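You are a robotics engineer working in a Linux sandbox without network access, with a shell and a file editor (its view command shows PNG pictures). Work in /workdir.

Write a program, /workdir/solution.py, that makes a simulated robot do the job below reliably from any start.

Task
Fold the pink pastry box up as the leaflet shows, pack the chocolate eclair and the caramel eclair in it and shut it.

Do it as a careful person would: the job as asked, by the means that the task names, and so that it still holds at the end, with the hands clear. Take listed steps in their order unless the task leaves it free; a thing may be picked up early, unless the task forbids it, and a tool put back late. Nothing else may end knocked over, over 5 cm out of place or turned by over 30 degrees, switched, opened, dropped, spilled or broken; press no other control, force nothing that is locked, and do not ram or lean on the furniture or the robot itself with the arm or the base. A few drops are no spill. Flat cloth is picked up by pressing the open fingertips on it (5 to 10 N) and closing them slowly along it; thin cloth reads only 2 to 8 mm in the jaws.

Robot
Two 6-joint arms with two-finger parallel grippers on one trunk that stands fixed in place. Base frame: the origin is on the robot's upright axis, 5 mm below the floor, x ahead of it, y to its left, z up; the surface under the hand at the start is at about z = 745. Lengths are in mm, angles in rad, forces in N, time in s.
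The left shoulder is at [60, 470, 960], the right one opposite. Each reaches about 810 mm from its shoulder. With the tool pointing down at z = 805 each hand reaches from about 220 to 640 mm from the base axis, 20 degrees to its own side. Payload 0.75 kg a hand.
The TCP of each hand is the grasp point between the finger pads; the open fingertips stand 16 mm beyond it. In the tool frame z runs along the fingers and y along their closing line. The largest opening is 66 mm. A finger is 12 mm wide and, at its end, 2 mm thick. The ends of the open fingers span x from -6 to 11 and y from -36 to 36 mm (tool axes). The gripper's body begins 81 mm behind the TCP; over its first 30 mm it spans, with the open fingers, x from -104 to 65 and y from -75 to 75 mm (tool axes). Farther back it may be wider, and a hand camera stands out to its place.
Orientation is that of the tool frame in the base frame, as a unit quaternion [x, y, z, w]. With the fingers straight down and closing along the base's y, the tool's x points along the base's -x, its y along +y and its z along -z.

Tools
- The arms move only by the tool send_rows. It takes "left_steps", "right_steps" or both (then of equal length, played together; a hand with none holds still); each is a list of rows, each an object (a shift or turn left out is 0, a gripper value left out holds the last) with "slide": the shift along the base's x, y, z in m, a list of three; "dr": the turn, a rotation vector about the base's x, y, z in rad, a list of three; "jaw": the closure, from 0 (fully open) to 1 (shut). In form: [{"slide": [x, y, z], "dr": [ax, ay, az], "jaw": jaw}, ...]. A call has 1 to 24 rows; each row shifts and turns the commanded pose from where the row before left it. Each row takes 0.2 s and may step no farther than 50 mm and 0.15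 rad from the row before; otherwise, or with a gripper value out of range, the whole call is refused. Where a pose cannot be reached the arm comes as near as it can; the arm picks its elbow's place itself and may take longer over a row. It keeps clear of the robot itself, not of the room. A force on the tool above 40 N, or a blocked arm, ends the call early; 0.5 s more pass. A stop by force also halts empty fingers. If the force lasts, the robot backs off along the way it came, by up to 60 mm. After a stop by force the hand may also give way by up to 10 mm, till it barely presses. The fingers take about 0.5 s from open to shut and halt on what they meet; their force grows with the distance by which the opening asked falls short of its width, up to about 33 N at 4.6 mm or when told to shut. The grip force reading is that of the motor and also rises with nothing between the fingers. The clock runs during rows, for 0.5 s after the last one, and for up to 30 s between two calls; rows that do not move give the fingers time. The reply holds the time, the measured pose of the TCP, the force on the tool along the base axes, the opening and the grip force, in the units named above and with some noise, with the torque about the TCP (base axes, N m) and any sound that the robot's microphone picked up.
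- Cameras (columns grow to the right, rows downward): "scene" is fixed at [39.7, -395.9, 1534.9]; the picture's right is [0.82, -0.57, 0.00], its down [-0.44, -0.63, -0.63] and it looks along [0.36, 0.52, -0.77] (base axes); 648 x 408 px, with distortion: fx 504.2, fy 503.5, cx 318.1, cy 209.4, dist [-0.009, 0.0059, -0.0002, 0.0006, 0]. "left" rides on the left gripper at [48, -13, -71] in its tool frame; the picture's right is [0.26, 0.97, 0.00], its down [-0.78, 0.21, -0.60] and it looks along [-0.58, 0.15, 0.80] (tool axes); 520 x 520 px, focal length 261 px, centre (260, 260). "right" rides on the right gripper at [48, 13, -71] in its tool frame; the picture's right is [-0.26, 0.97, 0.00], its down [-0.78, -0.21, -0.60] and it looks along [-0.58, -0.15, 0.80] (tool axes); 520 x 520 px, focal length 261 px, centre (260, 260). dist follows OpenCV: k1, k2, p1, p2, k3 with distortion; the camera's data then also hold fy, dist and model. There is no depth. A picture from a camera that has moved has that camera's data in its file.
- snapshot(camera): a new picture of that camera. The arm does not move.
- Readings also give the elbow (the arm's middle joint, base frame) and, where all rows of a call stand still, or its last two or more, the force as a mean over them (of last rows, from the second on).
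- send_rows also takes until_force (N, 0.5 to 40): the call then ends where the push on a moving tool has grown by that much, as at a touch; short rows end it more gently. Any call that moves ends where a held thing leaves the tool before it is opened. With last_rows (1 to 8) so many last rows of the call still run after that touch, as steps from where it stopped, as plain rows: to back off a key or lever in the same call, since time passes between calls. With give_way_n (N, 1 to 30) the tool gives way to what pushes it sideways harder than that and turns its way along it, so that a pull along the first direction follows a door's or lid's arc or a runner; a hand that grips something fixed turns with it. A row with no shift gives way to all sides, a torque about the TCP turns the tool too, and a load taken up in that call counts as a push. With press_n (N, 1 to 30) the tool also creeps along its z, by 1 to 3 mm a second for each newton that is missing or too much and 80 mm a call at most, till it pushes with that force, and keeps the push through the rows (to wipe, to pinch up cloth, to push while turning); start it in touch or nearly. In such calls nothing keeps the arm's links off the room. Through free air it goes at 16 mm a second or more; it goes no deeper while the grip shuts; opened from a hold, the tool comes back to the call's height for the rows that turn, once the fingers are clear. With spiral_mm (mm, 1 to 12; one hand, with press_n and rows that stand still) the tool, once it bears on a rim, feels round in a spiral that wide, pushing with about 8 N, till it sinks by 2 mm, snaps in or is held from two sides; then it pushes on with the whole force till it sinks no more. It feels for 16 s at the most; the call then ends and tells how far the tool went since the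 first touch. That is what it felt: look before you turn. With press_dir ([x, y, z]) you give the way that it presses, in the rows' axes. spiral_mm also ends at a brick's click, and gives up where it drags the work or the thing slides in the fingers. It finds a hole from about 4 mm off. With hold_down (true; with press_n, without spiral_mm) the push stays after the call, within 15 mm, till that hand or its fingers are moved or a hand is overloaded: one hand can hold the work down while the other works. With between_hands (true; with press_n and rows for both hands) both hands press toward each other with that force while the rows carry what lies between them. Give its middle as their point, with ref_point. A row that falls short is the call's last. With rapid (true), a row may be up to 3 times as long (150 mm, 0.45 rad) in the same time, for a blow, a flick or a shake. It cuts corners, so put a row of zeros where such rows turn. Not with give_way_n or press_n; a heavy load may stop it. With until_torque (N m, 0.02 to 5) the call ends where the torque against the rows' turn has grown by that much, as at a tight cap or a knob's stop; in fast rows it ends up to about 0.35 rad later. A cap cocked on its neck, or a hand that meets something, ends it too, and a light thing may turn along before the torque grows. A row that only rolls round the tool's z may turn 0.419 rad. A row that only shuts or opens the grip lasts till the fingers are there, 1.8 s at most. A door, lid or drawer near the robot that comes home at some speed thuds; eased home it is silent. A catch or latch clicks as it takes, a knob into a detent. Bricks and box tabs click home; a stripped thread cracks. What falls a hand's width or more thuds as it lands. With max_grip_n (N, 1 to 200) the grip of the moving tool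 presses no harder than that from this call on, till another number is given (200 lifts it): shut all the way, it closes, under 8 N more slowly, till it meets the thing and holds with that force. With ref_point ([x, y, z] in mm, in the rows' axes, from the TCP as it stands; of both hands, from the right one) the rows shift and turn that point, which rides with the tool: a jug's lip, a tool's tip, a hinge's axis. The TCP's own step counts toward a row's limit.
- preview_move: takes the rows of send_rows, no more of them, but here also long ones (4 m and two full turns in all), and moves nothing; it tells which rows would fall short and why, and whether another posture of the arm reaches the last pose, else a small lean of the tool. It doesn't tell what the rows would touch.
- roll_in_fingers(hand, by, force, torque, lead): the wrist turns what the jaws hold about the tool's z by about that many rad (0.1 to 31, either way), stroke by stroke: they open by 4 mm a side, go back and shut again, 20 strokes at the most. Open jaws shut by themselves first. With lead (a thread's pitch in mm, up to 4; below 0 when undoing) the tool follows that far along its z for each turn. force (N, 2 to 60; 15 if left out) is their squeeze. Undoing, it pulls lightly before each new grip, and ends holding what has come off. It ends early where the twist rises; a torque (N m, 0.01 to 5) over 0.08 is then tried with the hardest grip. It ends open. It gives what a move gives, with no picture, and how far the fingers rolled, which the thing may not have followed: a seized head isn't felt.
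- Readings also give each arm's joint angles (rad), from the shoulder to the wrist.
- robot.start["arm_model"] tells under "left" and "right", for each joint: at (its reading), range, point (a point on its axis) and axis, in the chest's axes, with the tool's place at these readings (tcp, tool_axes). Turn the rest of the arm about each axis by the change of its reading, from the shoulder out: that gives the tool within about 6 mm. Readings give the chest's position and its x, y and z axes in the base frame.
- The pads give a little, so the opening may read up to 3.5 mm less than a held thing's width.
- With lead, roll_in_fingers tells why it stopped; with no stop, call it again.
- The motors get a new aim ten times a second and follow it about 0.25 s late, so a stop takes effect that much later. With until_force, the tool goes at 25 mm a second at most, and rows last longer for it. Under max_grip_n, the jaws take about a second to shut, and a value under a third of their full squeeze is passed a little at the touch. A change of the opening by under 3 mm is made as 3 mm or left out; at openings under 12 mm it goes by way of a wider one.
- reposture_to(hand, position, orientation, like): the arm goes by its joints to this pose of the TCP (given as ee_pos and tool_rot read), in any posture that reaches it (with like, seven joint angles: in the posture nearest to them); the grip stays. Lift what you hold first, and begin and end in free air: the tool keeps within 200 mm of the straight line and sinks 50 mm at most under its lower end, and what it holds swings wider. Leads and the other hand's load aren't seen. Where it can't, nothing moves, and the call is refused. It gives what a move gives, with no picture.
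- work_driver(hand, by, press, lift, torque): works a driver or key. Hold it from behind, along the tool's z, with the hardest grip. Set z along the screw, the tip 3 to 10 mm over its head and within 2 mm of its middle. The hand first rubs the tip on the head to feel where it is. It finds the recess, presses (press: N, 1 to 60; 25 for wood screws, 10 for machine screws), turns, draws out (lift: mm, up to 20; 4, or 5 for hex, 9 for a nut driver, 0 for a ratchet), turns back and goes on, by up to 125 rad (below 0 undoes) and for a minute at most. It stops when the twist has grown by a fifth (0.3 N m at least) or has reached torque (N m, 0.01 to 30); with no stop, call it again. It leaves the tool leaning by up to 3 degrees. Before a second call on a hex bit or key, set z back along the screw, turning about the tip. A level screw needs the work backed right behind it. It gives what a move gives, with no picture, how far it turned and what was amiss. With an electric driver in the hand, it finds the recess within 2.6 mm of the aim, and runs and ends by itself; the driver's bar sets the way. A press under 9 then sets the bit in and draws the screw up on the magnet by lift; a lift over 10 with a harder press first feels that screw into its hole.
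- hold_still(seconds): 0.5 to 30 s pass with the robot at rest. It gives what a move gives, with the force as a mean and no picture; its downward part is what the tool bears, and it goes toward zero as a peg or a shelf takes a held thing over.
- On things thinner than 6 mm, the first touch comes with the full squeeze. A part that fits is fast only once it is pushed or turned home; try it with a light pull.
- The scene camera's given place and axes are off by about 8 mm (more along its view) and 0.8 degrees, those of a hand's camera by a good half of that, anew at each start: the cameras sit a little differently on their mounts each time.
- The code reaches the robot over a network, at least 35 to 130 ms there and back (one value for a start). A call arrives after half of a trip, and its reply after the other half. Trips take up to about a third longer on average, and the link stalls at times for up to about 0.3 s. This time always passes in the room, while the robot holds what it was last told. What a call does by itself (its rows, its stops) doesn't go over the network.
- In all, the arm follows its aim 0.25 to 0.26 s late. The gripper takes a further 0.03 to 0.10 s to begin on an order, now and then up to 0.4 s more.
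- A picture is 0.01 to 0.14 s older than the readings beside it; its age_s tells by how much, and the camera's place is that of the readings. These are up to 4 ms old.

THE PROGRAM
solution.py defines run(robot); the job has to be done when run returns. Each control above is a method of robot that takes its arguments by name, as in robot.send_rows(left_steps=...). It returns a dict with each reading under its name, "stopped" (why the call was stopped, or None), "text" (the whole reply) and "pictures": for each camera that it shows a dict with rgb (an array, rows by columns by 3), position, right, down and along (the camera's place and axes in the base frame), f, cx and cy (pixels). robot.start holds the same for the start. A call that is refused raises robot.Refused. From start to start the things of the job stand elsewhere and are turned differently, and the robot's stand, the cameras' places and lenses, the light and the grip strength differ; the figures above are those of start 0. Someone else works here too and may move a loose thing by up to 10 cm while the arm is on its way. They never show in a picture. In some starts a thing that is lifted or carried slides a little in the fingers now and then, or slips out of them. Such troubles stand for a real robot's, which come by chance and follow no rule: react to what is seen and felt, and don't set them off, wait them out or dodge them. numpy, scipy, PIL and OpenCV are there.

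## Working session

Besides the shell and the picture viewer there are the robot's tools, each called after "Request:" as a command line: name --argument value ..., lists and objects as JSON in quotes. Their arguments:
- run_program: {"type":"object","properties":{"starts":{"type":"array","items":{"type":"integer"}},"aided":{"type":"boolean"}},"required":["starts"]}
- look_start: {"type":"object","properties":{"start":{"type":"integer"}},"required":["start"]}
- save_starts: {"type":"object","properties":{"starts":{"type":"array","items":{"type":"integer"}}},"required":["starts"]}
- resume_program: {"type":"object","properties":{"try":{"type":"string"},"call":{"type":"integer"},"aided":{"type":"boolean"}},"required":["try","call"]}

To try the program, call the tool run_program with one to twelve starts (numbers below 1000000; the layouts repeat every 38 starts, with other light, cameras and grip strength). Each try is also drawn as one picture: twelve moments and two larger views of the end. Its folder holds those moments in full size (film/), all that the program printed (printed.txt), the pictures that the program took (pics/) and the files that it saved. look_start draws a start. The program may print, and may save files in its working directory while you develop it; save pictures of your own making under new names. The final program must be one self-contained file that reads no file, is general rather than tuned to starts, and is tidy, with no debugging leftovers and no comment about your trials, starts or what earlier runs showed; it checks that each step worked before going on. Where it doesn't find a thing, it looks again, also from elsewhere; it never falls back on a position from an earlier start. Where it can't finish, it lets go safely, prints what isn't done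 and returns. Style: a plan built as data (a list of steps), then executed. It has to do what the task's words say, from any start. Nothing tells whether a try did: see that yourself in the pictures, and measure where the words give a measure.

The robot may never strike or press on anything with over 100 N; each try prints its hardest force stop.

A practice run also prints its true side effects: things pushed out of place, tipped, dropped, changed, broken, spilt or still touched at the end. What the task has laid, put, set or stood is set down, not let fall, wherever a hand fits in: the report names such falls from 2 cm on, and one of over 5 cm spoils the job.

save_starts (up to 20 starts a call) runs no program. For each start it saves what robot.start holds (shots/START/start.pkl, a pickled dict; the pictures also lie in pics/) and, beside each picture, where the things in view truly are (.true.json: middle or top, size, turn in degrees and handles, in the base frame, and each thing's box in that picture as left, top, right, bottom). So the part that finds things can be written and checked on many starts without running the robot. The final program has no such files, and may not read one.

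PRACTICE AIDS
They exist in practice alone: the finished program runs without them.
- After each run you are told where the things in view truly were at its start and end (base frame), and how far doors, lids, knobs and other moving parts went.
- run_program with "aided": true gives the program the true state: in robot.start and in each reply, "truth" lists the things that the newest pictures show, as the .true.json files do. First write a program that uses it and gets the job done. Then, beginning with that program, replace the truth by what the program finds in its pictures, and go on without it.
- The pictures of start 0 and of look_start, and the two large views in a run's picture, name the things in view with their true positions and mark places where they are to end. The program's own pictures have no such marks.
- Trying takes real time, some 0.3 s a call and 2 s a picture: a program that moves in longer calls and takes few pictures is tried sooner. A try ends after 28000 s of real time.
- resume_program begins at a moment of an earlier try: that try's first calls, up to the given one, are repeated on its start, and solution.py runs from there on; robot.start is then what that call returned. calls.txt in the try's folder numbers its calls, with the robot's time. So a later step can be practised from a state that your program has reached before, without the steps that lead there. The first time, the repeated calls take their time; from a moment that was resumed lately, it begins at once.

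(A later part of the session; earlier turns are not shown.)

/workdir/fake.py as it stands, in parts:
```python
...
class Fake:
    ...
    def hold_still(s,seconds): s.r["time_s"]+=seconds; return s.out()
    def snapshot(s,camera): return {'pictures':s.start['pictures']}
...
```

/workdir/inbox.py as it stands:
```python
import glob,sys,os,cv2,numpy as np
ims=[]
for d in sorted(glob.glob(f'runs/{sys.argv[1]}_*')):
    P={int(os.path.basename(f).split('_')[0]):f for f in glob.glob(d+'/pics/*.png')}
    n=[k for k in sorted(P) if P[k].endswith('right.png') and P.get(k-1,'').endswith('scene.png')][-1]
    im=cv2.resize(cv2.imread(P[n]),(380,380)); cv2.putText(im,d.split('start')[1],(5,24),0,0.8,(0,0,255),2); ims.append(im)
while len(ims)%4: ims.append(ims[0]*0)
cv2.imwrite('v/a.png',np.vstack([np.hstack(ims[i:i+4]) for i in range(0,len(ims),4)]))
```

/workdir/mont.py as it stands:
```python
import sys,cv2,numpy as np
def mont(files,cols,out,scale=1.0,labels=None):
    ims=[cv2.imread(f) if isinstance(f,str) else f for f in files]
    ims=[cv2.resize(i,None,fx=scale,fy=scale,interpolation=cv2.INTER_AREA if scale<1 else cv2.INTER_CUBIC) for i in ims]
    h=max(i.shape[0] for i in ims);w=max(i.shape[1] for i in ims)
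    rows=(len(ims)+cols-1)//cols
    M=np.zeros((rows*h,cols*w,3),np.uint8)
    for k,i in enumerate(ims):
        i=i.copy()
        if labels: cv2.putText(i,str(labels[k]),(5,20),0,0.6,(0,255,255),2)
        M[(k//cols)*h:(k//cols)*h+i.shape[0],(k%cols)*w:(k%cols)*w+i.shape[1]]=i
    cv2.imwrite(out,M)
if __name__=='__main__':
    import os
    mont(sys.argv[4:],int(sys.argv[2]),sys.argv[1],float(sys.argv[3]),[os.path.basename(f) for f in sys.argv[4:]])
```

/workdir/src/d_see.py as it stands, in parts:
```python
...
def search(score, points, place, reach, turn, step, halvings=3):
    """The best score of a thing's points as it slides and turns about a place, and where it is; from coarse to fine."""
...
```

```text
truly, at the start (base frame, mm): pink pastry box middle [348.0, 245.0, 750.0], turned -118.0 degrees; chocolate eclair middle [305.0, -206.0, 765.0], turned -140.0 degrees; pink pastry box inside top [351.0, 243.0, 752.0], turned -118.0 degrees; caramel eclair middle [254.0, -150.0, 765.0], turned -136.0 degrees; pink pastry box left wall top middle [414.0, 370.0, 750.0], turned to -0.0 degrees (shut 90.0, open 0.0); pink pastry box left inner wall middle [428.0, 397.0, 750.0], turned to -0.0 degrees (shut 90.0, open 0.0); pink pastry box left outer wall middle [400.0, 343.0, 750.0], turned to -0.0 degrees (shut 90.0, open 0.0); pink pastry box left back ear middle [464.0, 299.0, 750.0], turned to 0.0 degrees (shut 90.0, open 0.0); pink pastry box left front ear middle [327.0, 372.0, 750.0], turned to -0.0 degrees (shut 90.0, open 0.0); pink pastry box left lid wing middle [529.0, 253.0, 750.0], turned to 0.0 degrees (shut 90.0, open 0.0); pink pastry box back wall middle [418.0, 208.0, 750.0], turned to -0.0 degrees (shut 90.0, open 0.0); pink pastry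 box front wall middle [278.0, 282.0, 750.0], turned to 0.0 degrees (shut 90.0, open 0.0); pink pastry box lid middle [486.0, 172.0, 750.0], turned to -0.0 degrees (shut 90.0, open 0.0); pink pastry box right inner wall middle [267.0, 93.0, 750.0], turned to -0.0 degrees (shut 90.0, open 0.0); white eclair tray middle [279.0, -178.0, 753.0], turned 132.0 degrees; pink pastry box right wall top middle [281.0, 120.0, 750.0], turned to -0.0 degrees (shut 90.0, open 0.0)
truly, at the end (base frame, mm): pink pastry box right wall top middle [383.0, -69.0, 805.0], turned to 89.5 degrees (shut 90.0, open 0.0); white eclair tray middle [284.0, -177.0, 753.0], turned 131.0 degrees; pink pastry box right outer wall middle [383.0, -73.0, 778.0], turned to 89.5 degrees (shut 90.0, open 0.0); pink pastry box right lid wing middle [384.0, -60.0, 783.0], turned to 94.3 degrees (shut 90.0, open 0.0); pink pastry box right inner wall middle [383.0, -65.0, 779.0], turned to 89.7 degrees (shut 90.0, open 0.0); pink pastry box left wall top middle [391.0, 91.0, 805.0], turned to 89.2 degrees (shut 90.0, open 0.0); pink pastry box lid middle [388.0, 11.0, 803.0], turned to 91.5 degrees (shut 90.0, open 0.0); pink pastry box left outer wall middle [392.0, 94.0, 778.0], turned to 89.5 degrees (shut 90.0, open 0.0); pink pastry box left inner wall middle [391.0, 87.0, 779.0], turned to 90.0 degrees (shut 90.0, open 0.0); pink pastry box front wall middle [335.0, 14.0, 777.0], turned to 89.3 degrees (shut 90.0, open 0.0); pink pastry box tuck flap middle [338.0, 13.0, 777.0], turned to 88.0 degrees (shut 90.0, open 0.0); pink pastry box back wall middle [438.0, 8.0, 778.0], turned to 91.2 degrees (shut 90.0, open 0.0)
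truly, parts that move: pink pastry box left wall top turns from 90 (shut) to 0 (open) degrees: -0 at the start, -0 to 95.4 on the way, 89.2 at the end; pink pastry box left inner wall turns from 90 (shut) to 0 (open) degrees: -0 at the start, -0 to 109.4 on the way, 90 at the end; pink pastry box left outer wall turns from 90 (shut) to 0 (open) degrees: -0 at the start, -0 to 90.5 on the way, 89.5 at the end; pink pastry box left back ear turns from 90 (shut) to 0 (open) degrees: 0 at the start, -40.2 to 149.8 on the way, 89.4 at the end; pink pastry box left front ear turns from 90 (shut) to 0 (open) degrees: -0 at the start, -0 to 158.9 on the way, 89.4 at the end; pink pastry box left lid wing turns from 90 (shut) to 0 (open) degrees: 0 at the start, -11.2 to 172 on the way, 95 at the end; pink pastry box back wall turns from 90 (shut) to 0 (open) degrees: -0 at the start, -0 to 151.6 on the way, 91.2 at the end; pink pastry box front wall turns from 90 (shut) to 0 (open) degrees: 0 at the start, 0 to 90 on the way, 89.3 at the end

start 261: the program ran to its end; ended at 1062 s after 554 calls; force stops 0; side effects: none; picture: runs/085_start261/film.png
truly, at the start (base frame, mm): pink pastry box middle [293.0, 175.0, 750.0], turned -102.0 degrees; chocolate eclair middle [482.0, -175.0, 765.0], turned -141.0 degrees; pink pastry box inside top [297.0, 174.0, 751.0], turned -102.0 degrees; caramel eclair middle [432.0, -118.0, 765.0], turned -137.0 degrees; pink pastry box left lid wing middle [466.0, 232.0, 750.0], turned to 0.0 degrees (shut 90.0, open 0.0); pink pastry box left back ear middle [390.0, 259.0, 750.0], turned to 0.0 degrees (shut 90.0, open 0.0); pink pastry box back wall middle [370.0, 158.0, 750.0], turned to -0.0 degrees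 (shut 90.0, open 0.0); pink pastry box lid middle [446.0, 142.0, 750.0], turned to -0.0 degrees (shut 90.0, open 0.0); pink pastry box left outer wall middle [316.0, 283.0, 750.0], turned to -0.0 degrees (shut 90.0, open 0.0); pink pastry box tuck flap middle [518.0, 127.0, 750.0], turned to -0.0 degrees (shut 90.0, open 0.0); pink pastry box left wall top middle [323.0, 314.0, 750.0], turned to -0.0 degrees (shut 90.0, open 0.0); leaflet middle [647.0, 289.0, 881.0], turned -76.0 degrees; pink pastry box right lid wing middle [428.0, 52.0, 750.0], turned to 0.0 degrees (shut 90.0, open 0.0); pink pastry box left inner wall middle [329.0, 343.0, 750.0], turned to -0.0 degrees (shut 90.0, open 0.0); pink pastry box right back ear middle [348.0, 59.0, 750.0], turned to 0.0 degrees (shut 90.0, open 0.0); pink pastry box left front ear middle [238.0, 291.0, 750.0], turned to -0.0 degrees (shut 90.0, open 0.0)
truly, at the end (base frame, mm): pink pastry box left wall top middle [383.0, 137.0, 805.0], turned to 90.9 degrees (shut 90.0, open 0.0); pink pastry box left outer wall middle [383.0, 141.0, 777.0], turned to 89.5 degrees (shut 90.0, open 0.0); pink pastry box left lid wing middle [384.0, 127.0, 783.0], turned to 95.5 degrees (shut 90.0, open 0.0); pink pastry box left inner wall middle [383.0, 134.0, 778.0], turned to 88.3 degrees (shut 90.0, open 0.0); pink pastry box right wall top middle [385.0, -23.0, 805.0], turned to 89.0 degrees (shut 90.0, open 0.0); white eclair tray middle [459.0, -146.0, 752.0], turned 130.0 degrees; pink pastry box right outer wall middle [385.0, -26.0, 777.0], turned to 89.5 degrees (shut 90.0, open 0.0); pink pastry box right inner wall middle [385.0, -19.0, 778.0], turned to 90.3 degrees (shut 90.0, open 0.0); pink pastry box right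 lid wing middle [385.0, -13.0, 783.0], turned to 94.7 degrees (shut 90.0, open 0.0); pink pastry box lid middle [384.0, 57.0, 802.0], turned to 91.5 degrees (shut 90.0, open 0.0); pink pastry box front wall middle [332.0, 57.0, 777.0], turned to 89.3 degrees (shut 90.0, open 0.0); pink pastry box tuck flap middle [335.0, 57.0, 776.0], turned to 88.0 degrees (shut 90.0, open 0.0); pink pastry box back wall middle [435.0, 58.0, 777.0], turned to 91.1 degrees (shut 90.0, open 0.0); leaflet middle [647.0, 289.0, 881.0], turned -76.0 degrees
truly, parts that move: pink pastry box left lid wing turns from 90 (shut) to 0 (open) degrees: 0 at the start, -9.8 to 172 on the way, 95.5 at the end; pink pastry box left back ear turns from 90 (shut) to 0 (open) degrees: 0 at the start, -36.9 to 153.2 on the way, 89.4 at the end; pink pastry box back wall turns from 90 (shut) to 0 (open) degrees: -0 at the start, -0 to 150.7 on the way, 91.1 at the end; pink pastry box lid turns from 90 (shut) to 0 (open) degrees: -0 at the start, -49.3 to 91.5 on the way, 91.5 at the end; pink pastry box left outer wall turns from 90 (shut) to 0 (open) degrees: -0 at the start, -0 to 90.5 on the way, 89.5 at the end; pink pastry box tuck flap turns from 90 (shut) to 0 (open) degrees: -0 at the start, -0.3 to 115.2 on the way, 88 at the end; pink pastry box left wall top turns from 90 (shut) to 0 (open) degrees: -0 at the start, -0 to 98.2 on the way, 90.9 at the end; pink pastry box right lid wing turns from 90 (shut) to 0 (open) degrees: 0 at the start, 0 to 172 on the way, 94.7 at the end

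start 262: the program ran to its end; ended at 1026 s after 537 calls; force stops 0; side effects: none; picture: runs/085_start262/film.png
truly, at the start (base frame, mm): pink pastry box middle [359.0, 124.0, 735.0], turned -133.0 degrees; chocolate eclair middle [558.0, -196.0, 750.0], turned -95.0 degrees; pink pastry box inside top [362.0, 121.0, 737.0], turned -133.0 degrees; caramel eclair middle [482.0, -192.0, 750.0], turned -91.0 degrees; pink pastry box left outer wall middle [435.0, 206.0, 735.0], turned to -0.0 degrees (shut 90.0, open 0.0); pink pastry box left front ear middle [372.0, 252.0, 735.0], turned to -0.0 degrees (shut 90.0, open 0.0); pink pastry box front wall middle [302.0, 178.0, 735.0], turned to 0.0 degrees (shut 90.0, open 0.0); pink pastry box left wall top middle [456.0, 228.0, 735.0], turned to -0.0 degrees (shut 90.0, open 0.0); pink pastry box left back ear middle [486.0, 146.0, 735.0], turned to 0.0 degrees (shut 90.0, open 0.0); pink pastry box back wall middle [417.0, 70.0, 735.0], turned to -0.0 degrees (shut 90.0, open 0.0); pink pastry box left inner wall middle [476.0, 250.0, 735.0], turned to -0.0 degrees (shut 90.0, open 0.0); pink pastry box right front ear middle [233.0, 102.0, 735.0], turned to -0.0 degrees (shut 90.0, open 0.0); pink pastry box right outer wall middle [284.0, 43.0, 735.0], turned to -0.0 degrees (shut 90.0, open 0.0); pink pastry box right lid wing middle [412.0, -50.0, 735.0], turned to 0.0 degrees (shut 90.0, open 0.0); white eclair tray middle [520.0, -194.0, 738.0], turned 177.0 degrees; pink pastry box left lid wing middle [537.0, 85.0, 735.0], turned to 0.0 degrees (shut 90.0, open 0.0)
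truly, at the end (base frame, mm): pink pastry box right wall top middle [378.0, -84.0, 790.0], turned to 90.0 degrees (shut 90.0, open 0.0); pink pastry box right outer wall middle [378.0, -87.0, 763.0], turned to 89.5 degrees (shut 90.0, open 0.0); pink pastry box right lid wing middle [379.0, -74.0, 768.0], turned to 94.7 degrees (shut 90.0, open 0.0); pink pastry box right inner wall middle [378.0, -80.0, 763.0], turned to 89.3 degrees (shut 90.0, open 0.0); pink pastry box lid middle [381.0, -4.0, 788.0], turned to 91.5 degrees (shut 90.0, open 0.0); pink pastry box left wall top middle [384.0, 77.0, 790.0], turned to 89.4 degrees (shut 90.0, open 0.0); pink pastry box front wall middle [329.0, -2.0, 762.0], turned to 89.3 degrees (shut 90.0, open 0.0); pink pastry box tuck flap middle [332.0, -2.0, 761.0], turned to 88.1 degrees (shut 90.0, open 0.0); pink pastry box left outer wall middle [384.0, 80.0, 763.0], turned to 89.5 degrees (shut 90.0, open 0.0); pink pastry box left inner wall middle [384.0, 73.0, 763.0], turned to 89.8 degrees (shut 90.0, open 0.0); pink pastry box left lid wing middle [384.0, 67.0, 768.0], turned to 94.1 degrees (shut 90.0, open 0.0); white eclair tray middle [520.0, -215.0, 738.0], turned 177.0 degrees; pink pastry box back wall middle [432.0, -5.0, 763.0], turned to 91.2 degrees (shut 90.0, open 0.0)
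truly, parts that move: pink pastry box left outer wall turns from 90 (shut) to 0 (open) degrees: -0 at the start, -0 to 90.5 on the way, 89.5 at the end; pink pastry box left front ear turns from 90 (shut) to 0 (open) degrees: -0 at the start, -0 to 153 on the way, 89.4 at the end; pink pastry box front wall turns from 90 (shut) to 0 (open) degrees: 0 at the start, 0 to 90.1 on the way, 89.3 at the end; pink pastry box left wall top turns from 90 (shut) to 0 (open) degrees: -0 at the start, -0 to 95.9 on the way, 89.4 at the end; pink pastry box left back ear turns from 90 (shut) to 0 (open) degrees: 0 at the start, -28.6 to 147.4 on the way, 89.4 at the end; pink pastry box back wall turns from 90 (shut) to 0 (open) degrees: -0 at the start, -0 to 148.5 on the way, 91.2 at the end; pink pastry box left inner wall turns from 90 (shut) to 0 (open) degrees: -0 at the start, -0 to 108.5 on the way, 89.8 at the end; pink pastry box right front ear turns from 90 (shut) to 0 (open) degrees: -0 at the start, -11.9 to 160.9 on the way, 89.4 at the end

start 263: the program ran to its end; ended at 1071 s after 545 calls; force stops 0; side effects: none; picture: runs/085_start263/film.png
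truly, at the start (base frame, mm): pink pastry box middle [339.0, 129.0, 745.0], turned -101.0 degrees; chocolate eclair middle [498.0, -187.0, 760.0], turned -164.0 degrees; pink pastry box inside top [343.0, 128.0, 747.0], turned -101.0 degrees; caramel eclair middle [474.0, -115.0, 760.0], turned -160.0 degrees; white eclair tray middle [486.0, -150.0, 748.0], turned 108.0 degrees; pink pastry box right inner wall middle [306.0, -39.0, 745.0], turned to -0.0 degrees (shut 90.0, open 0.0); pink pastry box right wall top middle [312.0, -10.0, 745.0], turned to -0.0 degrees (shut 90.0, open 0.0); pink pastry box right back ear middle [396.0, 14.0, 745.0], turned to 0.0 degrees (shut 90.0, open 0.0); pink pastry box right outer wall middle [318.0, 20.0, 745.0], turned to -0.0 degrees (shut 90.0, open 0.0); pink pastry box right lid wing middle [476.0, 9.0, 745.0], turned to 0.0 degrees (shut 90.0, open 0.0); pink pastry box front wall middle [262.0, 144.0, 745.0], turned to 0.0 degrees (shut 90.0, open 0.0); pink pastry box right front ear middle [244.0, 44.0, 745.0], turned to -0.0 degrees (shut 90.0, open 0.0); pink pastry box left front ear middle [283.0, 244.0, 745.0], turned to -0.0 degrees (shut 90.0, open 0.0); pink pastry box back wall middle [417.0, 114.0, 745.0], turned to -0.0 degrees (shut 90.0, open 0.0); pink pastry box left outer wall middle [360.0, 238.0, 745.0], turned to -0.0 degrees (shut 90.0, open 0.0); pink pastry box left wall top middle [366.0, 268.0, 745.0], turned to -0.0 degrees (shut 90.0, open 0.0)
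truly, at the end (base frame, mm): pink pastry box right wall top middle [378.0, -54.0, 800.0], turned to 89.5 degrees (shut 90.0, open 0.0); pink pastry box left wall top middle [386.0, 106.0, 800.0], turned to 89.4 degrees (shut 90.0, open 0.0); pink pastry box right outer wall middle [378.0, -57.0, 773.0], turned to 89.5 degrees (shut 90.0, open 0.0); pink pastry box right lid wing middle [379.0, -45.0, 778.0], turned to 92.9 degrees (shut 90.0, open 0.0); pink pastry box right inner wall middle [378.0, -50.0, 773.0], turned to 89.8 degrees (shut 90.0, open 0.0); pink pastry box left outer wall middle [386.0, 109.0, 773.0], turned to 89.5 degrees (shut 90.0, open 0.0); pink pastry box left inner wall middle [386.0, 102.0, 773.0], turned to 89.8 degrees (shut 90.0, open 0.0); pink pastry box left lid wing middle [386.0, 97.0, 778.0], turned to 93.5 degrees (shut 90.0, open 0.0); white eclair tray middle [489.0, -153.0, 748.0], turned 108.0 degrees; pink pastry box lid middle [382.0, 26.0, 798.0], turned to 91.5 degrees (shut 90.0, open 0.0); pink pastry box front wall middle [330.0, 28.0, 772.0], turned to 89.3 degrees (shut 90.0, open 0.0); pink pastry box tuck flap middle [333.0, 28.0, 772.0], turned to 88.0 degrees (shut 90.0, open 0.0); pink pastry box back wall middle [433.0, 23.0, 773.0], turned to 91.1 degrees (shut 90.0, open 0.0)
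truly, parts that move: pink pastry box right inner wall turns from 90 (shut) to 0 (open) degrees: -0 at the start, -0 to 108.8 on the way, 89.8 at the end; pink pastry box right wall top turns from 90 (shut) to 0 (open) degrees: -0 at the start, -0 to 97.2 on the way, 89.5 at the end; pink pastry box right back ear turns from 90 (shut) to 0 (open) degrees: 0 at the start, -29.2 to 150.9 on the way, 89.4 at the end; pink pastry box right outer wall turns from 90 (shut) to 0 (open) degrees: -0 at the start, -0 to 90.5 on the way, 89.5 at the end; pink pastry box right lid wing turns from 90 (shut) to 0 (open) degrees: 0 at the start, 0 to 172 on the way, 92.9 at the end; pink pastry box front wall turns from 90 (shut) to 0 (open) degrees: 0 at the start, 0 to 89.9 on the way, 89.3 at the end; pink pastry box right front ear turns from 90 (shut) to 0 (open) degrees: -0 at the start, -6.9 to 160.4 on the way, 89.4 at the end; pink pastry box left front ear turns from 90 (shut) to 0 (open) degrees: -0 at the start, -0 to 151.7 on the way, 89.4 at the end
```

```bash
cd /workdir; python inbox.py 085; tail -42 runs/085_start255/calls.txt | paste - - - ; ls runs/085_start255/pics | grep png | tail -16 | tr '\n' ' '; sed -n '1,150p' src/h_arrange.py
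```

```text
519 995.4 s snapshot	520 995.5 s snapshot	521 995.6 s snapshot
522 1000.4 s send_rows	523 1003.1 s send_rows	524 1006.6 s send_rows
525 1010.3 s send_rows	526 1012.5 s send_rows	527 1016.3 s send_rows
528 1016.4 s snapshot	529 1016.5 s snapshot	530 1016.7 s snapshot
531 1022.5 s send_rows	532 1022.6 s snapshot	533 1026.1 s send_rows
534 1028.9 s send_rows	535 1030.3 s send_rows	536 1032.3 s send_rows
537 1033.2 s send_rows	538 1034.8 s send_rows	539 1036.8 s send_rows
540 1037.7 s send_rows	541 1037.8 s snapshot	542 1037.9 s snapshot
543 1038.1 s snapshot	544 1039.2 s reposture_to	545 1044.3 s send_rows
546 1045.1 s reposture_to	547 1048.9 s send_rows	548 1049.0 s snapshot
549 1049.2 s snapshot	550 1049.3 s snapshot	551 1052.2 s send_rows
552 1052.3 s snapshot	553 1055.9 s send_rows	554 1058.7 s send_rows
555 1059.7 s send_rows	556 1061.6 s send_rows	557 1063.7 s send_rows
558 1067.1 s send_rows	559 1067.2 s snapshot	560 1070.0 s send_rows
540_scene.png 553_left.png 554_right.png 555_scene.png 562_left.png 563_right.png 564_scene.png 566_right.png 575_left.png 576_right.png 577_scene.png 582_left.png 583_right.png 584_scene.png 586_right.png 593_right.png 

# ---------------------------------------------------------------- making room

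def outline(*names):
    return EDGE_POINTS[np.isin(EDGE_PANEL, [NAMES.index(name) for name in names])][::6] * (1, 1, 0)


Stage = namedtuple("Stage", "footprint overhead stations")
Stage.__doc__ = "What a stage needs free on the table and above it, and the places (x, y, degrees) that suit the arms."
STAGES = {
    "flat": Stage(outline(*NAMES),
                  np.vstack([block((-280, -200, -120), (255,), (0,)), block((140, 210), (185,), (0,))]),
                  ((345, 60, -82), (335, 88, -82), (360, 85, -89), (318, 60, -80),
                   (355, 20, -82), (320, 20, -80), (320, -20, -80))),
    "walls": Stage(np.vstack([outline(*(name for name in NAMES if "lid" not in lineage(name))),
                              block((240,), (-60, -20, 20), (0,))]),
                   block((-200, 0, 200), (135,), (0,)),
                   ((395, 50, -90), (395, 95, -92), (400, 135, -94), (395, 0, -88), (378, 50, -90), (378, 0, -90))),
    "wings": Stage(sheet((200, 140), 20), block((-120, 120), (150,), (0,)), ((352, 0, -90),)),
    "lid": Stage(sheet((200, 140), 20), block((-120, 120), (150,), (0,)), ((382, 0, -92), (388, 25, -97))),
}
BALANCE = vec(0, 40, 0)
TRAY_SCALE = vec(1, 1, 80)


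def off_tray(tray, points):
    return (np.abs(apply(inv(tray), points)[..., :2]) - TRAY[0] / 2).max(-1)


def shortfall(room, needed):
    return np.maximum(needed - room, 0).max(-1)


class Arranger(Hands):
    """Finds places at which both arms can work on the box, and slides the tray and the blank accordingly."""

    def __init__(self, robot):
        super().__init__(robot)
        self.places = {}
        self.tray_moved = np.zeros(3)

    def misfit(self, stage, place, tray_shift=0):
        """How much room a stage lacks with the box at a place."""
        return (shortfall(off_tray(self.tray, apply(place, stage.footprint) - tray_shift), 15)
                + 2 * shortfall(self.table.clear(apply(place, np.vstack([stage.footprint, stage.overhead]))), 8)
                + shortfall(self.table.inside(apply(place, sheet((130, 70), 200))), 0))

    def choose_places(self):
        """Chooses the box's place for each stage; gives the shift of the tray that makes room for them all."""
        shifts = block(np.arange(-160, 161, 10), np.arange(-260, 101, 10), (0,))
        rim, middles = apply(self.tray, sheet(TRAY, 45)) + shifts[:, None], self.tray[:3, 3] + shifts
        blank, length = apply(self.place, STAGES["flat"].footprint), np.linalg.norm(shifts, axis=1)
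        sweep = [shortfall(off_tray(self.tray, blank - part * shifts[:, None]), 8 * part) for part in (0.3, 0.6, 1)]
        cost = length + 80 * (length > 0) + 20 * (
            shortfall(self.table.inside(rim), -8) + shortfall(self.table.clear(rim), 10) + np.max(sweep, 0)
            + np.maximum(np.linalg.norm((middles - shoulder(RIGHT))[:, :2], axis=1) - 535, 0)
            + np.maximum(300 - middles[:, 0], 0))
        options = {}
        for name, stage in STAGES.items():
            places = [pose((x, y, self.height), rot_z(np.radians(yaw))) for x, y, yaw in stage.stations]
            options[name] = places, np.array([12 * rank + 20 * self.misfit(stage, T, shifts[:, None])
                                              for rank, T in enumerate(places)])
            cost += options[name][1].min(0)
        self.places = {name: places[costs[:, cost.argmin()].argmin()] for name, (places, costs) in options.items()}
        return shifts[cost.argmin()]

    def can_reach(self, hand, T, gap):
        """Whether a hand gets to a pose with its body clear of the robot's stand and of the leaflet."""
        body = hand_parts(hand, T, gap)[2:]
        return (any(0.55 < q[2] < 2.75 for q in self.rig.arms[hand].postures(T, 0.15))
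                and STAND.distance(points_of(body)).min() > 10
                and distance_to(body, self.table.fence(self.height)).min(initial=99) > 10)

    def slide_tray(self, by):
        """Pinches the tray's rim where the fingers stay farthest from the eclairs, and slides it by (x, y, turn)."""
        move = slid(self.tray, *by) @ inv(self.tray)
        eclairs = np.vstack([np.zeros((1, 3))] + [apply(T, sheet(ECLAIR, 8)) for T in self.eclairs.values()])
        grips = []
        for quarter, along, tilt, camera in block(range(4), (0, -30, 30), (5, 20, 35, -12), (-1, 1)):
            on_rim = pose((TRAY[int(quarter) % 2] / 2 - 1, along, 5), tool(180, tilt, (0, camera, 0)))
            T = self.tray @ pose(R=rot_z(quarter * np.pi / 2)) @ on_rim
            room = min(distance_to(hand_parts(RIGHT, T, 26), eclairs).min(), 14)
            strain = abs(tilt - 12) + abs(along) / 3 + 10 * T[:3, 0] @ unit(T[:3, 3] - shoulder(RIGHT))
            grips.append((strain - 5 * room, T))
        grip = next((T for _, T in sorted(grips, key=lambda grip: grip[0])
                     if self.can_reach(RIGHT, T, 26) and self.can_reach(RIGHT, move @ T, 26)), None)
        if grip is None:
            raise Failure("the tray's rim is out of reach")
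        end = move @ grip
        self.travel(RIGHT, pose(45 * UP) @ grip, 26, [grip, end])
        self.rig.trace({RIGHT: [Key(pose(10 * UP) @ grip), Key(grip, None, -6 * UP), Key(grip, 0, -2 * UP)]}, 30)
        self.check_grip(RIGHT, "tray")
        self.rig.trace({RIGHT: [Key(end, None, -UP)]}, 50)
        self.rig.trace({RIGHT: [Key(end, 20), Key(pose(45 * UP) @ end)]}, 50)
        self.follow_tray(move)

    def follow_tray(self, move=np.eye(4)):
        """Finds the tray after the robot has moved it, and takes note of how far it went."""
        before, self.tray = self.tray, move @ self.tray
        try:
            self.look_at_tray()
        finally:
            x, y, turn = difference(self.tray, before)[[0, 1, 5]]
            self.tray_moved += (x, y, wrap(4 * turn) / 4)

    def move_tray(self, wanted):
        """Slides the tray by what wanted() asks for, until that is next to nothing."""
        for _ in range(3):
            by = wanted()
            if np.linalg.norm(by * TRAY_SCALE) < 15:
                return
            self.slide_tray(by)
        raise Failure("the tray does not follow the hand")

    def make_room(self):
        self.look_at_tray()
        self.move_tray(self.choose_places)

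    def return_tray(self):
        if np.linalg.norm(self.tray_moved * TRAY_SCALE) > 28:
            self.look_at_tray()
            self.clear_way()
            self.move_tray(lambda: -self.tray_moved)

    def clear_way(self):
        """Pushes the shut box along until it is out of the tray's way home."""
        way, R = [slid(self.tray, *-part * self.tray_moved) for part in (0.5, 1)], inward(RIGHT, 40, -UP)
        for _ in range(5):
            floors = {d: apply(self.place, sheet((170, 110), 15) - (d, 0, 0)) for d in range(0, 250, 10)}
            need = next((d for d, floor in floors.items() if all(off_tray(T, floor).min() > 10 for T in way)), 250)
            if not need:
                return
            stroke = min(need + 10, 90)
            self.stand_by(LEFT, aside=400)
            self.reach(RIGHT, pose((100, 0, 70), R), 60)
            stations = (100, 22), (88 - stroke, 22), (105 - stroke, 25), (105 - stroke, 80)
            self.go(RIGHT, *(at((x, 0, z), R) for x, z in stations), speed=40)
            self.place = self.place @ pose((-stroke, 0, 0))
            self.look(RIGHT, spread=10, anew=True)
        raise Failure("the box stays in the tray's way")

    def next_stop(self, goal):
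        """The end of one stroke on the blank's cheapest way to a place, round the tray and the leaflet."""
        shape, steps, home = (21, 33, 36), vec(20, 20, np.pi / 18), (7, 12, 0)
        origin = goal @ pose(BALANCE)
        points = STAGES["flat"].footprint[::2] - BALANCE
        shifts = block(np.arange(shape[0]) - home[0], np.arange(shape[1]) - home[1], (0,)) * 20
        cost = np.zeros(shape)
        for k in range(shape[2]):
```

View /workdir/v/a.png

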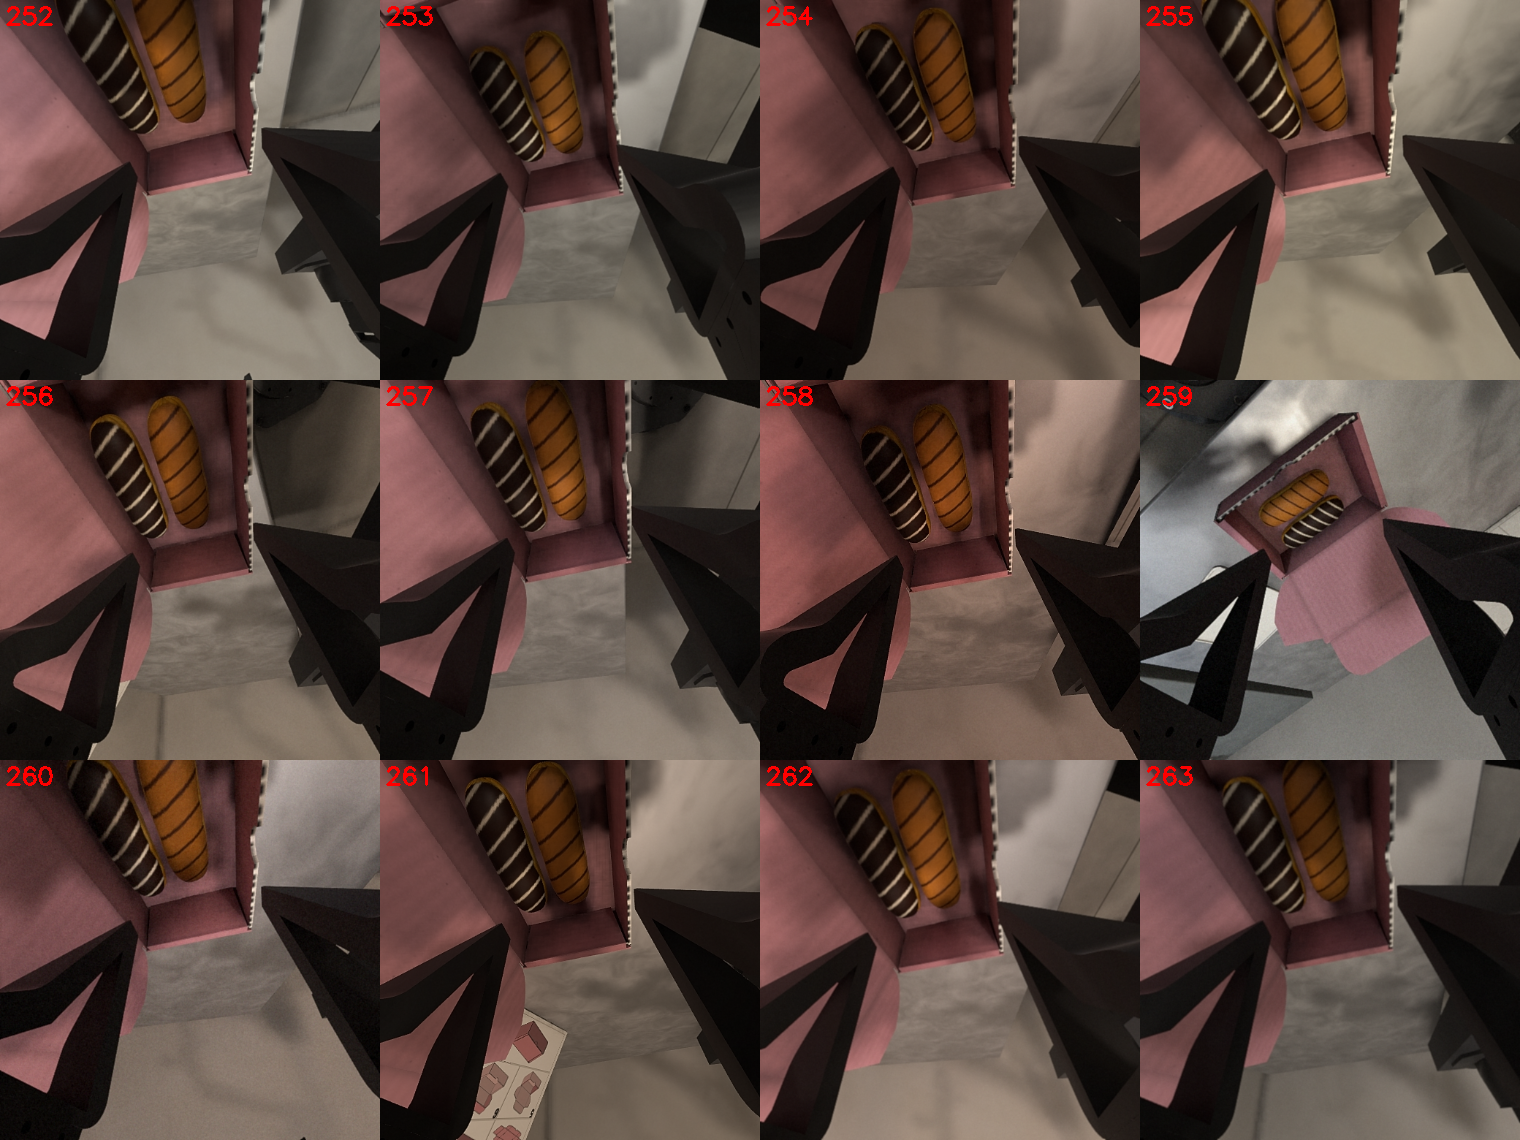

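```bash
cd /workdir && sed -n 38,62p hook.py | cut -c1-260; grep -h "slide_tray" runs/071_start231/log.txt | cut -c1-250 | head -12; sed -n '/    def trace/,/    def [a-s]/p' src/c_rig.py | head -70
```

```text
_note=Rig.note
def note(g,r):
    _note(g,r)
    if not D.log: return
    B=D.b.place; o=f"#{D.calls} t{r['time_s']:.0f} {where()} |"
    for h in HANDS:
        p=(inv(B)@g.tip(h))[:3,3]; e=p-(inv(B)@g.goal(h))[:3,3]; v=np.r_[g.tip(h)[:3,3],g.gap(h),g.force[h]]
        if np.abs(v-SEEN.get(h,0)).max()>1: SEEN[h]=v; o+=f" {h[0]}{p.round()} e{e.round(1)} F{(B[:3,:3].T@r[h+'_ft_force']).round(0)} g{g.gap(h):.1f}"
    t=true_place(B[2,3])
    if t:
        v=np.r_[t[0][:2,3],np.degrees(yaw_of(t[0])),t[1]]
        if np.abs(v-SEEN.get('box',0)).max()>1.5: SEEN['box']=v; o+=f" box{v.round()} d{(inv(B)@t[0])[:2,3].round()}"
    for k,v in ANG.items():
        if abs(v-SEEN.get(k,0))>2: SEEN[k]=v; o+=f' {SH[k]}={v:.0f}'
    log(o)
    for k,v in r.items():
        if v and not k.startswith(('left_','right_','chest','stopped in')) and 'allow a turn' not in k and k not in('stops so far','text','time_s','truth','pictures','arm_model'): both(f'  #{D.calls}',where(),k,':',v)
Rig.note=note
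_shoot=Bench.shoot
def shoot(b,c):
    s=_shoot(b,c)
    if D.log: pickle.dump((pack_shot(s),state(b,True),where()),open(f'shot_{D.calls:04d}.pkl','wb')); D.shots.append(D.calls)
    return s
Bench.shoot=shoot
_glance=Bench.glance
#59 t108 make_room:118 move_tray:113 slide_tray:91 travel:69 travel:263 | r[345 59 51] e[0.1 -1.6 1.1] F[-1 1 3] g26.0
#60 t111 make_room:118 move_tray:113 slide_tray:92 | r[345 56 3] e[0.5 -3.8 -1.6] F[-1 3 -2] g3.4
#61 t112 make_room:118 move_tray:113 slide_tray:93 check_grip:84 |
#62 t116 make_room:118 move_tray:113 slide_tray:94 | r[498 20 3] e[-1.5 0.1 -1.6] F[-2 7 0] g3.4
#63 t118 make_room:118 move_tray:113 slide_tray:95 | r[500 20 49] e[0.3 0.4 -1.4] F[-1 -1 -5] g19.9
#64 t122 make_room:118 move_tray:113 slide_tray:96 follow_tray:102 look_at_tray:212 peer:82 travel:69 travel:263 | r[486 -1 206] e[-0.2 1.1 -0.4] F[0 0 -4] g65.7
    def trace(self, tracks, speed=60, rows=1):
        """Moves each hand along straight lines through its keys, at a speed in mm a second. The hands keep in step."""
        tracks = {hand: [Key(self.goal(hand), self.opening[hand], self.force[hand]), *keys]
                  for hand, keys in tracks.items()}
        turn, lengths = min(0.12, 0.04 + speed / 1000), []
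        for keys in tracks.values():
            lengths.append([0])
            for i, (T, gap, force) in enumerate(keys[1:]):
                last, step = keys[i], difference(T, keys[i].T)
                keys[i + 1] = Key(T, last.gap if gap is None else gap, vec(*force))
                lengths[-1].append(max(1e-3, np.linalg.norm(step[:3]) / (0.2 * speed), np.linalg.norm(step[3:]) / turn,
                                       abs(keys[i + 1].gap - last.gap) / 9, np.linalg.norm(force - last.force) / 5))
        marks = np.cumsum(np.max(lengths, 0))
        rows = max(rows, int(np.ceil(marks[-1])))
        moments = np.interp(np.linspace(0, marks[-1], rows + 1)[1:], marks, range(len(marks)))
        paths = {hand: [(self.aim[hand],)] for hand in tracks}
        for moment in moments:
            states, i = {}, min(int(moment), len(marks) - 2)
            for hand, keys in tracks.items():
                a, b, t, last = keys[i], keys[i + 1], moment - i, paths[hand][-1][0]
                q, miss = self.arms[hand].follow(blend(a.T, b.T, t), last)
                if np.linalg.norm(miss[:3]) > 2 or np.linalg.norm(miss[3:]) > 0.3:
                    raise Failure(f"the {hand} hand cannot reach {b.T[:3, 3].round()}")
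                states[hand] = last, q, a.gap + (b.gap - a.gap) * t, a.force + (b.force - a.force) * t
            pieces = 1 + int(max(np.abs(q - last).max() for last, q, _, _ in states.values()) / 0.25)
            for hand, (last, q, gap, force) in states.items():
                paths[hand] += [(between, gap, force) for between in np.linspace(last, q, pieces + 1)[1:]]
        self.play({hand: path[1:] for hand, path in paths.items()})

    def swing(self, hand, postures, gap):
```

```bash
cd /workdir && for f in runs/06[3-9]_*/log.txt runs/07[01]_*/log.txt; do s=$(echo $f | sed 's/.*start\([0-9]*\).*/\1/'); grep -h "slide_tray:[0-9]* | r.* g[0-9]\.[0-9]" $f | sed "s/^#[0-9]* t[0-9]* \([a-z]*\).*| /$((s%38)) $s \1 /"; done > a0.txt; python - <<'E'
import re,numpy as np
R=[]
for l in open('/workdir/a0.txt'):
    F=np.array(re.search(r'F\[(.*?)\]',l).group(1).split(),float); R.append((np.linalg.norm(F),l.strip()[:90]))
R.sort(reverse=True); print(len(R),np.percentile([r[0] for r in R],[50,90,99]).round())
for r in R[:8]: print(r[1])
print(); [print(r[1]) for r in R if r[1].startswith('27 ')]
E
python mont.py v/a.png 3 0.75 runs/085_start255/pics/566_right.png runs/085_start255/pics/576_right.png runs/085_start255/pics/577_scene.png
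```

```text
132 [ 7. 10. 13.]
15 91 return r[113 132 4] e[0.2 2.2 -0.9] F[9 -9 4] g2.3
15 205 return r[116 122 4] e[3.1 -2.5 -0.8] F[8 -10 2] g2.3
9 199 return r[139 138 4] e[3.1 0.7 -1] F[8 -10 0] g2.6
37 151 return r[138 143 5] e[1.1 0.2 0.4] F[7 -10 3] g2.5
3 155 return r[202 58 4] e[2.7 2.5 -1.1] F[7 -8 5] g2.5
16 130 make r[271 86 3] e[-1.2 -0.5 -1.7] F[-8 8 -3] g3.3
20 96 make r[226 173 5] e[0.5 -1.7 0] F[6 -7 7] g3.0
16 206 return r[117 58 4] e[1.8 -0.2 -1.3] F[9 -7 2] g2.3

27 103 make r[437 104 6] e[1.7 -3.3 0.9] F[1 -7 7] g2.5
27 103 return r[436 -94 6] e[-0.2 1.7 1] F[-1 6 -2] g2.2
27 103 return r[435 -38 6] e[-0.8 0.1 0.7] F[-0 1 1] g2.2
27 103 make r[450 49 6] e[0.7 0.3 0.9] F[-1 -0 0] g2.7
```

View /workdir/v/a.png

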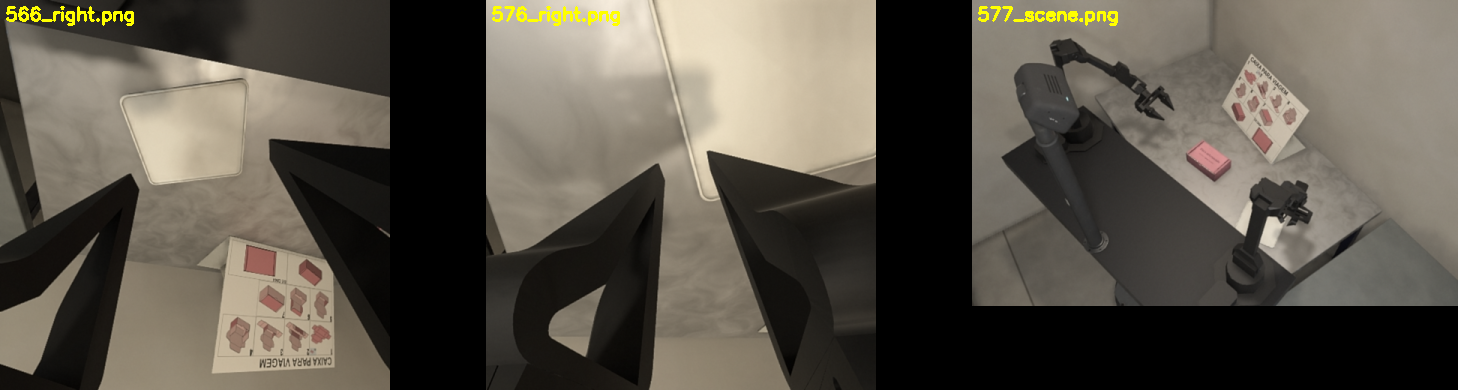

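```bash
cd /workdir && cp solution.py final_084.py && cat > solution.py <<'E'
def run(robot):
    r=robot.start
    print({k:v for k,v in r.items() if k.startswith('right') or k in('stopped','time_s')})
    r=robot.hold_still(seconds=1)
    print({k:v for k,v in r.items() if k in('right_ee_pos','right_ft_force','right_finger_gap')})
    robot.snapshot(camera='right')
E
sed -n '/    def play/,/    def trace/p' src/c_rig.py | head -64
```

```text
    def play(self, paths):
        """Plays one (joints, opening, force) a row for each hand; a hand without a path holds still."""
        moving, count = list(paths), max(len(path) for path in paths.values())
        paths = {hand: paths.get(hand) or [(self.aim[hand], self.opening[hand], self.force[hand])] * count
                 for hand in HANDS}
        done = 0
        while done < count:
            rows = {hand: [(self.row(hand, *state), self.aim[hand], self.command[hand])
                           for state in path[done:done + 24]]
                    for hand, path in paths.items()}
            self.note(self.robot.send_rows(**{hand + "_steps": [row[0] for row in rows[hand]] for hand in HANDS}))
            short = [row_number(value) for key, value in self.reply.items() if "out of reach" in key]
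            if self.reply["stopped"]:
                done += self.rows_before_stop()
            elif short:
                self.lose_track(moving)
                for hand in moving:
                    self.catch_up(hand, *rows[hand][min(short) - 1][1:])
                done += min(short)
            else:
                done += 24

    def catch_up(self, hand, q, T):
        """A row through a straight wrist can fall short; the arm then gets there by its joints."""
        try:
            self.anchor(hand, q, T)
        except self.robot.Refused:
            if apart(self.tip(hand), self.arms[hand].tip(q)) > 12:
                raise

    def rows_before_stop(self):
        """Card that slips out of the jaws doesn't end a move; any other stop does."""
        why = self.reply["stopped"]
        self.lose_track()
        if "left the tool" not in why:
            raise Failure(why)
        return row_number(why)

    def trace(self, tracks, speed=60, rows=1):
```

Request:
resume_program --try "085_start255" --call 534

```text
start 255: the program ran to its end; ended at 1031 s after 2 calls; force stops 1, the hardest at 40 N; side effects: eclair tray was pushed out of place; eclair tray is still touched; picture: runs/086_start255/film.png
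truly, at the start (base frame, mm): pink pastry box middle [317.0, 15.0, 732.0], turned -102.0 degrees; chocolate eclair middle [256.0, -389.0, 748.0], turned -166.0 degrees; pink pastry box inside top [321.0, 14.0, 734.0], turned -102.0 degrees; caramel eclair middle [235.0, -316.0, 748.0], turned -162.0 degrees; pink pastry box back wall middle [394.0, -2.0, 732.0], turned to -0.0 degrees (shut 90.0, open 0.0); pink pastry box left back ear middle [415.0, 98.0, 732.0], turned to 0.0 degrees (shut 90.0, open 0.0); pink pastry box left outer wall middle [341.0, 123.0, 732.0], turned to -0.0 degrees (shut 90.0, open 0.0); pink pastry box front wall middle [240.0, 32.0, 732.0], turned to 0.0 degrees (shut 90.0, open 0.0); pink pastry box right back ear middle [371.0, -102.0, 732.0], turned to 0.0 degrees (shut 90.0, open 0.0); pink pastry box lid middle [470.0, -19.0, 732.0], turned to -0.0 degrees (shut 90.0, open 0.0); pink pastry box right outer wall middle [293.0, -94.0, 732.0], turned to -0.0 degrees (shut 90.0, open 0.0); pink pastry box left wall top middle [348.0, 153.0, 732.0], turned to -0.0 degrees (shut 90.0, open 0.0); pink pastry box left front ear middle [263.0, 131.0, 732.0], turned to -0.0 degrees (shut 90.0, open 0.0); pink pastry box left lid wing middle [490.0, 71.0, 732.0], turned to 0.0 degrees (shut 90.0, open 0.0); pink pastry box right wall top middle [286.0, -124.0, 732.0], turned to -0.0 degrees (shut 90.0, open 0.0); pink pastry box right front ear middle [219.0, -68.0, 732.0], turned to -0.0 degrees (shut 90.0, open 0.0)
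truly, at the end (base frame, mm): pink pastry box middle [381.0, -1.0, 732.0], turned -90.0 degrees; pink pastry box inside top [385.0, -1.0, 734.0], turned -90.0 degrees; white eclair tray middle [304.0, -356.0, 735.0], turned 108.0 degrees; pink pastry box left wall top middle [381.0, 80.0, 787.0], turned to 90.7 degrees (shut 90.0, open 0.0); pink pastry box left outer wall middle [381.0, 83.0, 760.0], turned to 89.5 degrees (shut 90.0, open 0.0); pink pastry box left front ear middle [351.0, 80.0, 759.0], turned to 89.4 degrees (shut 90.0, open 0.0); pink pastry box left inner wall middle [381.0, 76.0, 761.0], turned to 88.5 degrees (shut 90.0, open 0.0); pink pastry box left lid wing middle [381.0, 70.0, 765.0], turned to 94.1 degrees (shut 90.0, open 0.0); pink pastry box left back ear middle [409.0, 79.0, 758.0], turned to 89.4 degrees (shut 90.0, open 0.0); pink pastry box lid middle [381.0, -1.0, 785.0], turned to 91.5 degrees (shut 90.0, open 0.0); pink pastry box front wall middle [329.0, -1.0, 760.0], turned to 89.3 degrees (shut 90.0, open 0.0); pink pastry box tuck flap middle [332.0, -1.0, 759.0], turned to 88.0 degrees (shut 90.0, open 0.0); pink pastry box back wall middle [431.0, -1.0, 760.0], turned to 91.2 degrees (shut 90.0, open 0.0); pink pastry box right wall top middle [380.0, -81.0, 788.0], turned to 89.7 degrees (shut 90.0, open 0.0); pink pastry box right lid wing middle [381.0, -72.0, 765.0], turned to 92.7 degrees (shut 90.0, open 0.0); pink pastry box right inner wall middle [380.0, -77.0, 761.0], turned to 89.6 degrees (shut 90.0, open 0.0)
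truly, parts that move: pink pastry box back wall turns from 90 (shut) to 0 (open) degrees: -0 at the start, -0 to 151.1 on the way, 91.2 at the end; pink pastry box left back ear turns from 90 (shut) to 0 (open) degrees: 0 at the start, -38.5 to 147.9 on the way, 89.4 at the end; pink pastry box left outer wall turns from 90 (shut) to 0 (open) degrees: -0 at the start, -0 to 90.5 on the way, 89.5 at the end; pink pastry box front wall turns from 90 (shut) to 0 (open) degrees: 0 at the start, 0 to 89.9 on the way, 89.3 at the end; pink pastry box right back ear turns from 90 (shut) to 0 (open) degrees: 0 at the start, -38.5 to 151.3 on the way, 89.4 at the end; pink pastry box lid turns from 90 (shut) to 0 (open) degrees: -0 at the start, -49.4 to 91.5 on the way, 91.5 at the end; pink pastry box right outer wall turns from 90 (shut) to 0 (open) degrees: -0 at the start, -0 to 90.5 on the way, 89.5 at the end; pink pastry box left wall top turns from 90 (shut) to 0 (open) degrees: -0 at the start, -0 to 98 on the way, 90.7 at the end
{'stopped': 'stopped in row 11 (right hand): the force on the tool passed its limit at 40 N (the readings are from after the stop); the commanded pose is now the measured one', 'time_s': 1028.9, 'right_ee_pos': [335.5, -438.0, 752.1], 'right_tool_rot': [-0.094, 0.993, 0.065, -0.004], 'right_ft_force': [0.6, -0.8, 0.6], 'right_moment': [0.0, 0.06, 0.08], 'right_finger_gap': 3.2, 'right_grip_force': 1.7, 'right_joint angles': [0.023, 0.339, 0.0, 2.377, 0.297, 0.461, -0.435], 'right_elbow': [216.0, -467.1, 1223.2], "right joints allow a turn about the tool's z of": [3.491, -2.618]}
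{'right_ee_pos': [335.6, -438.0, 752.1], 'right_ft_force': [0.3, 0.2, 0.1], 'right_finger_gap': 3.2}
```

```bash
cd /workdir && cp final_084.py solution.py && cmp solution.py runs/085_start255/solution.py && cat src/*.py | cmp - solution.py && echo same
```

```text
same
```

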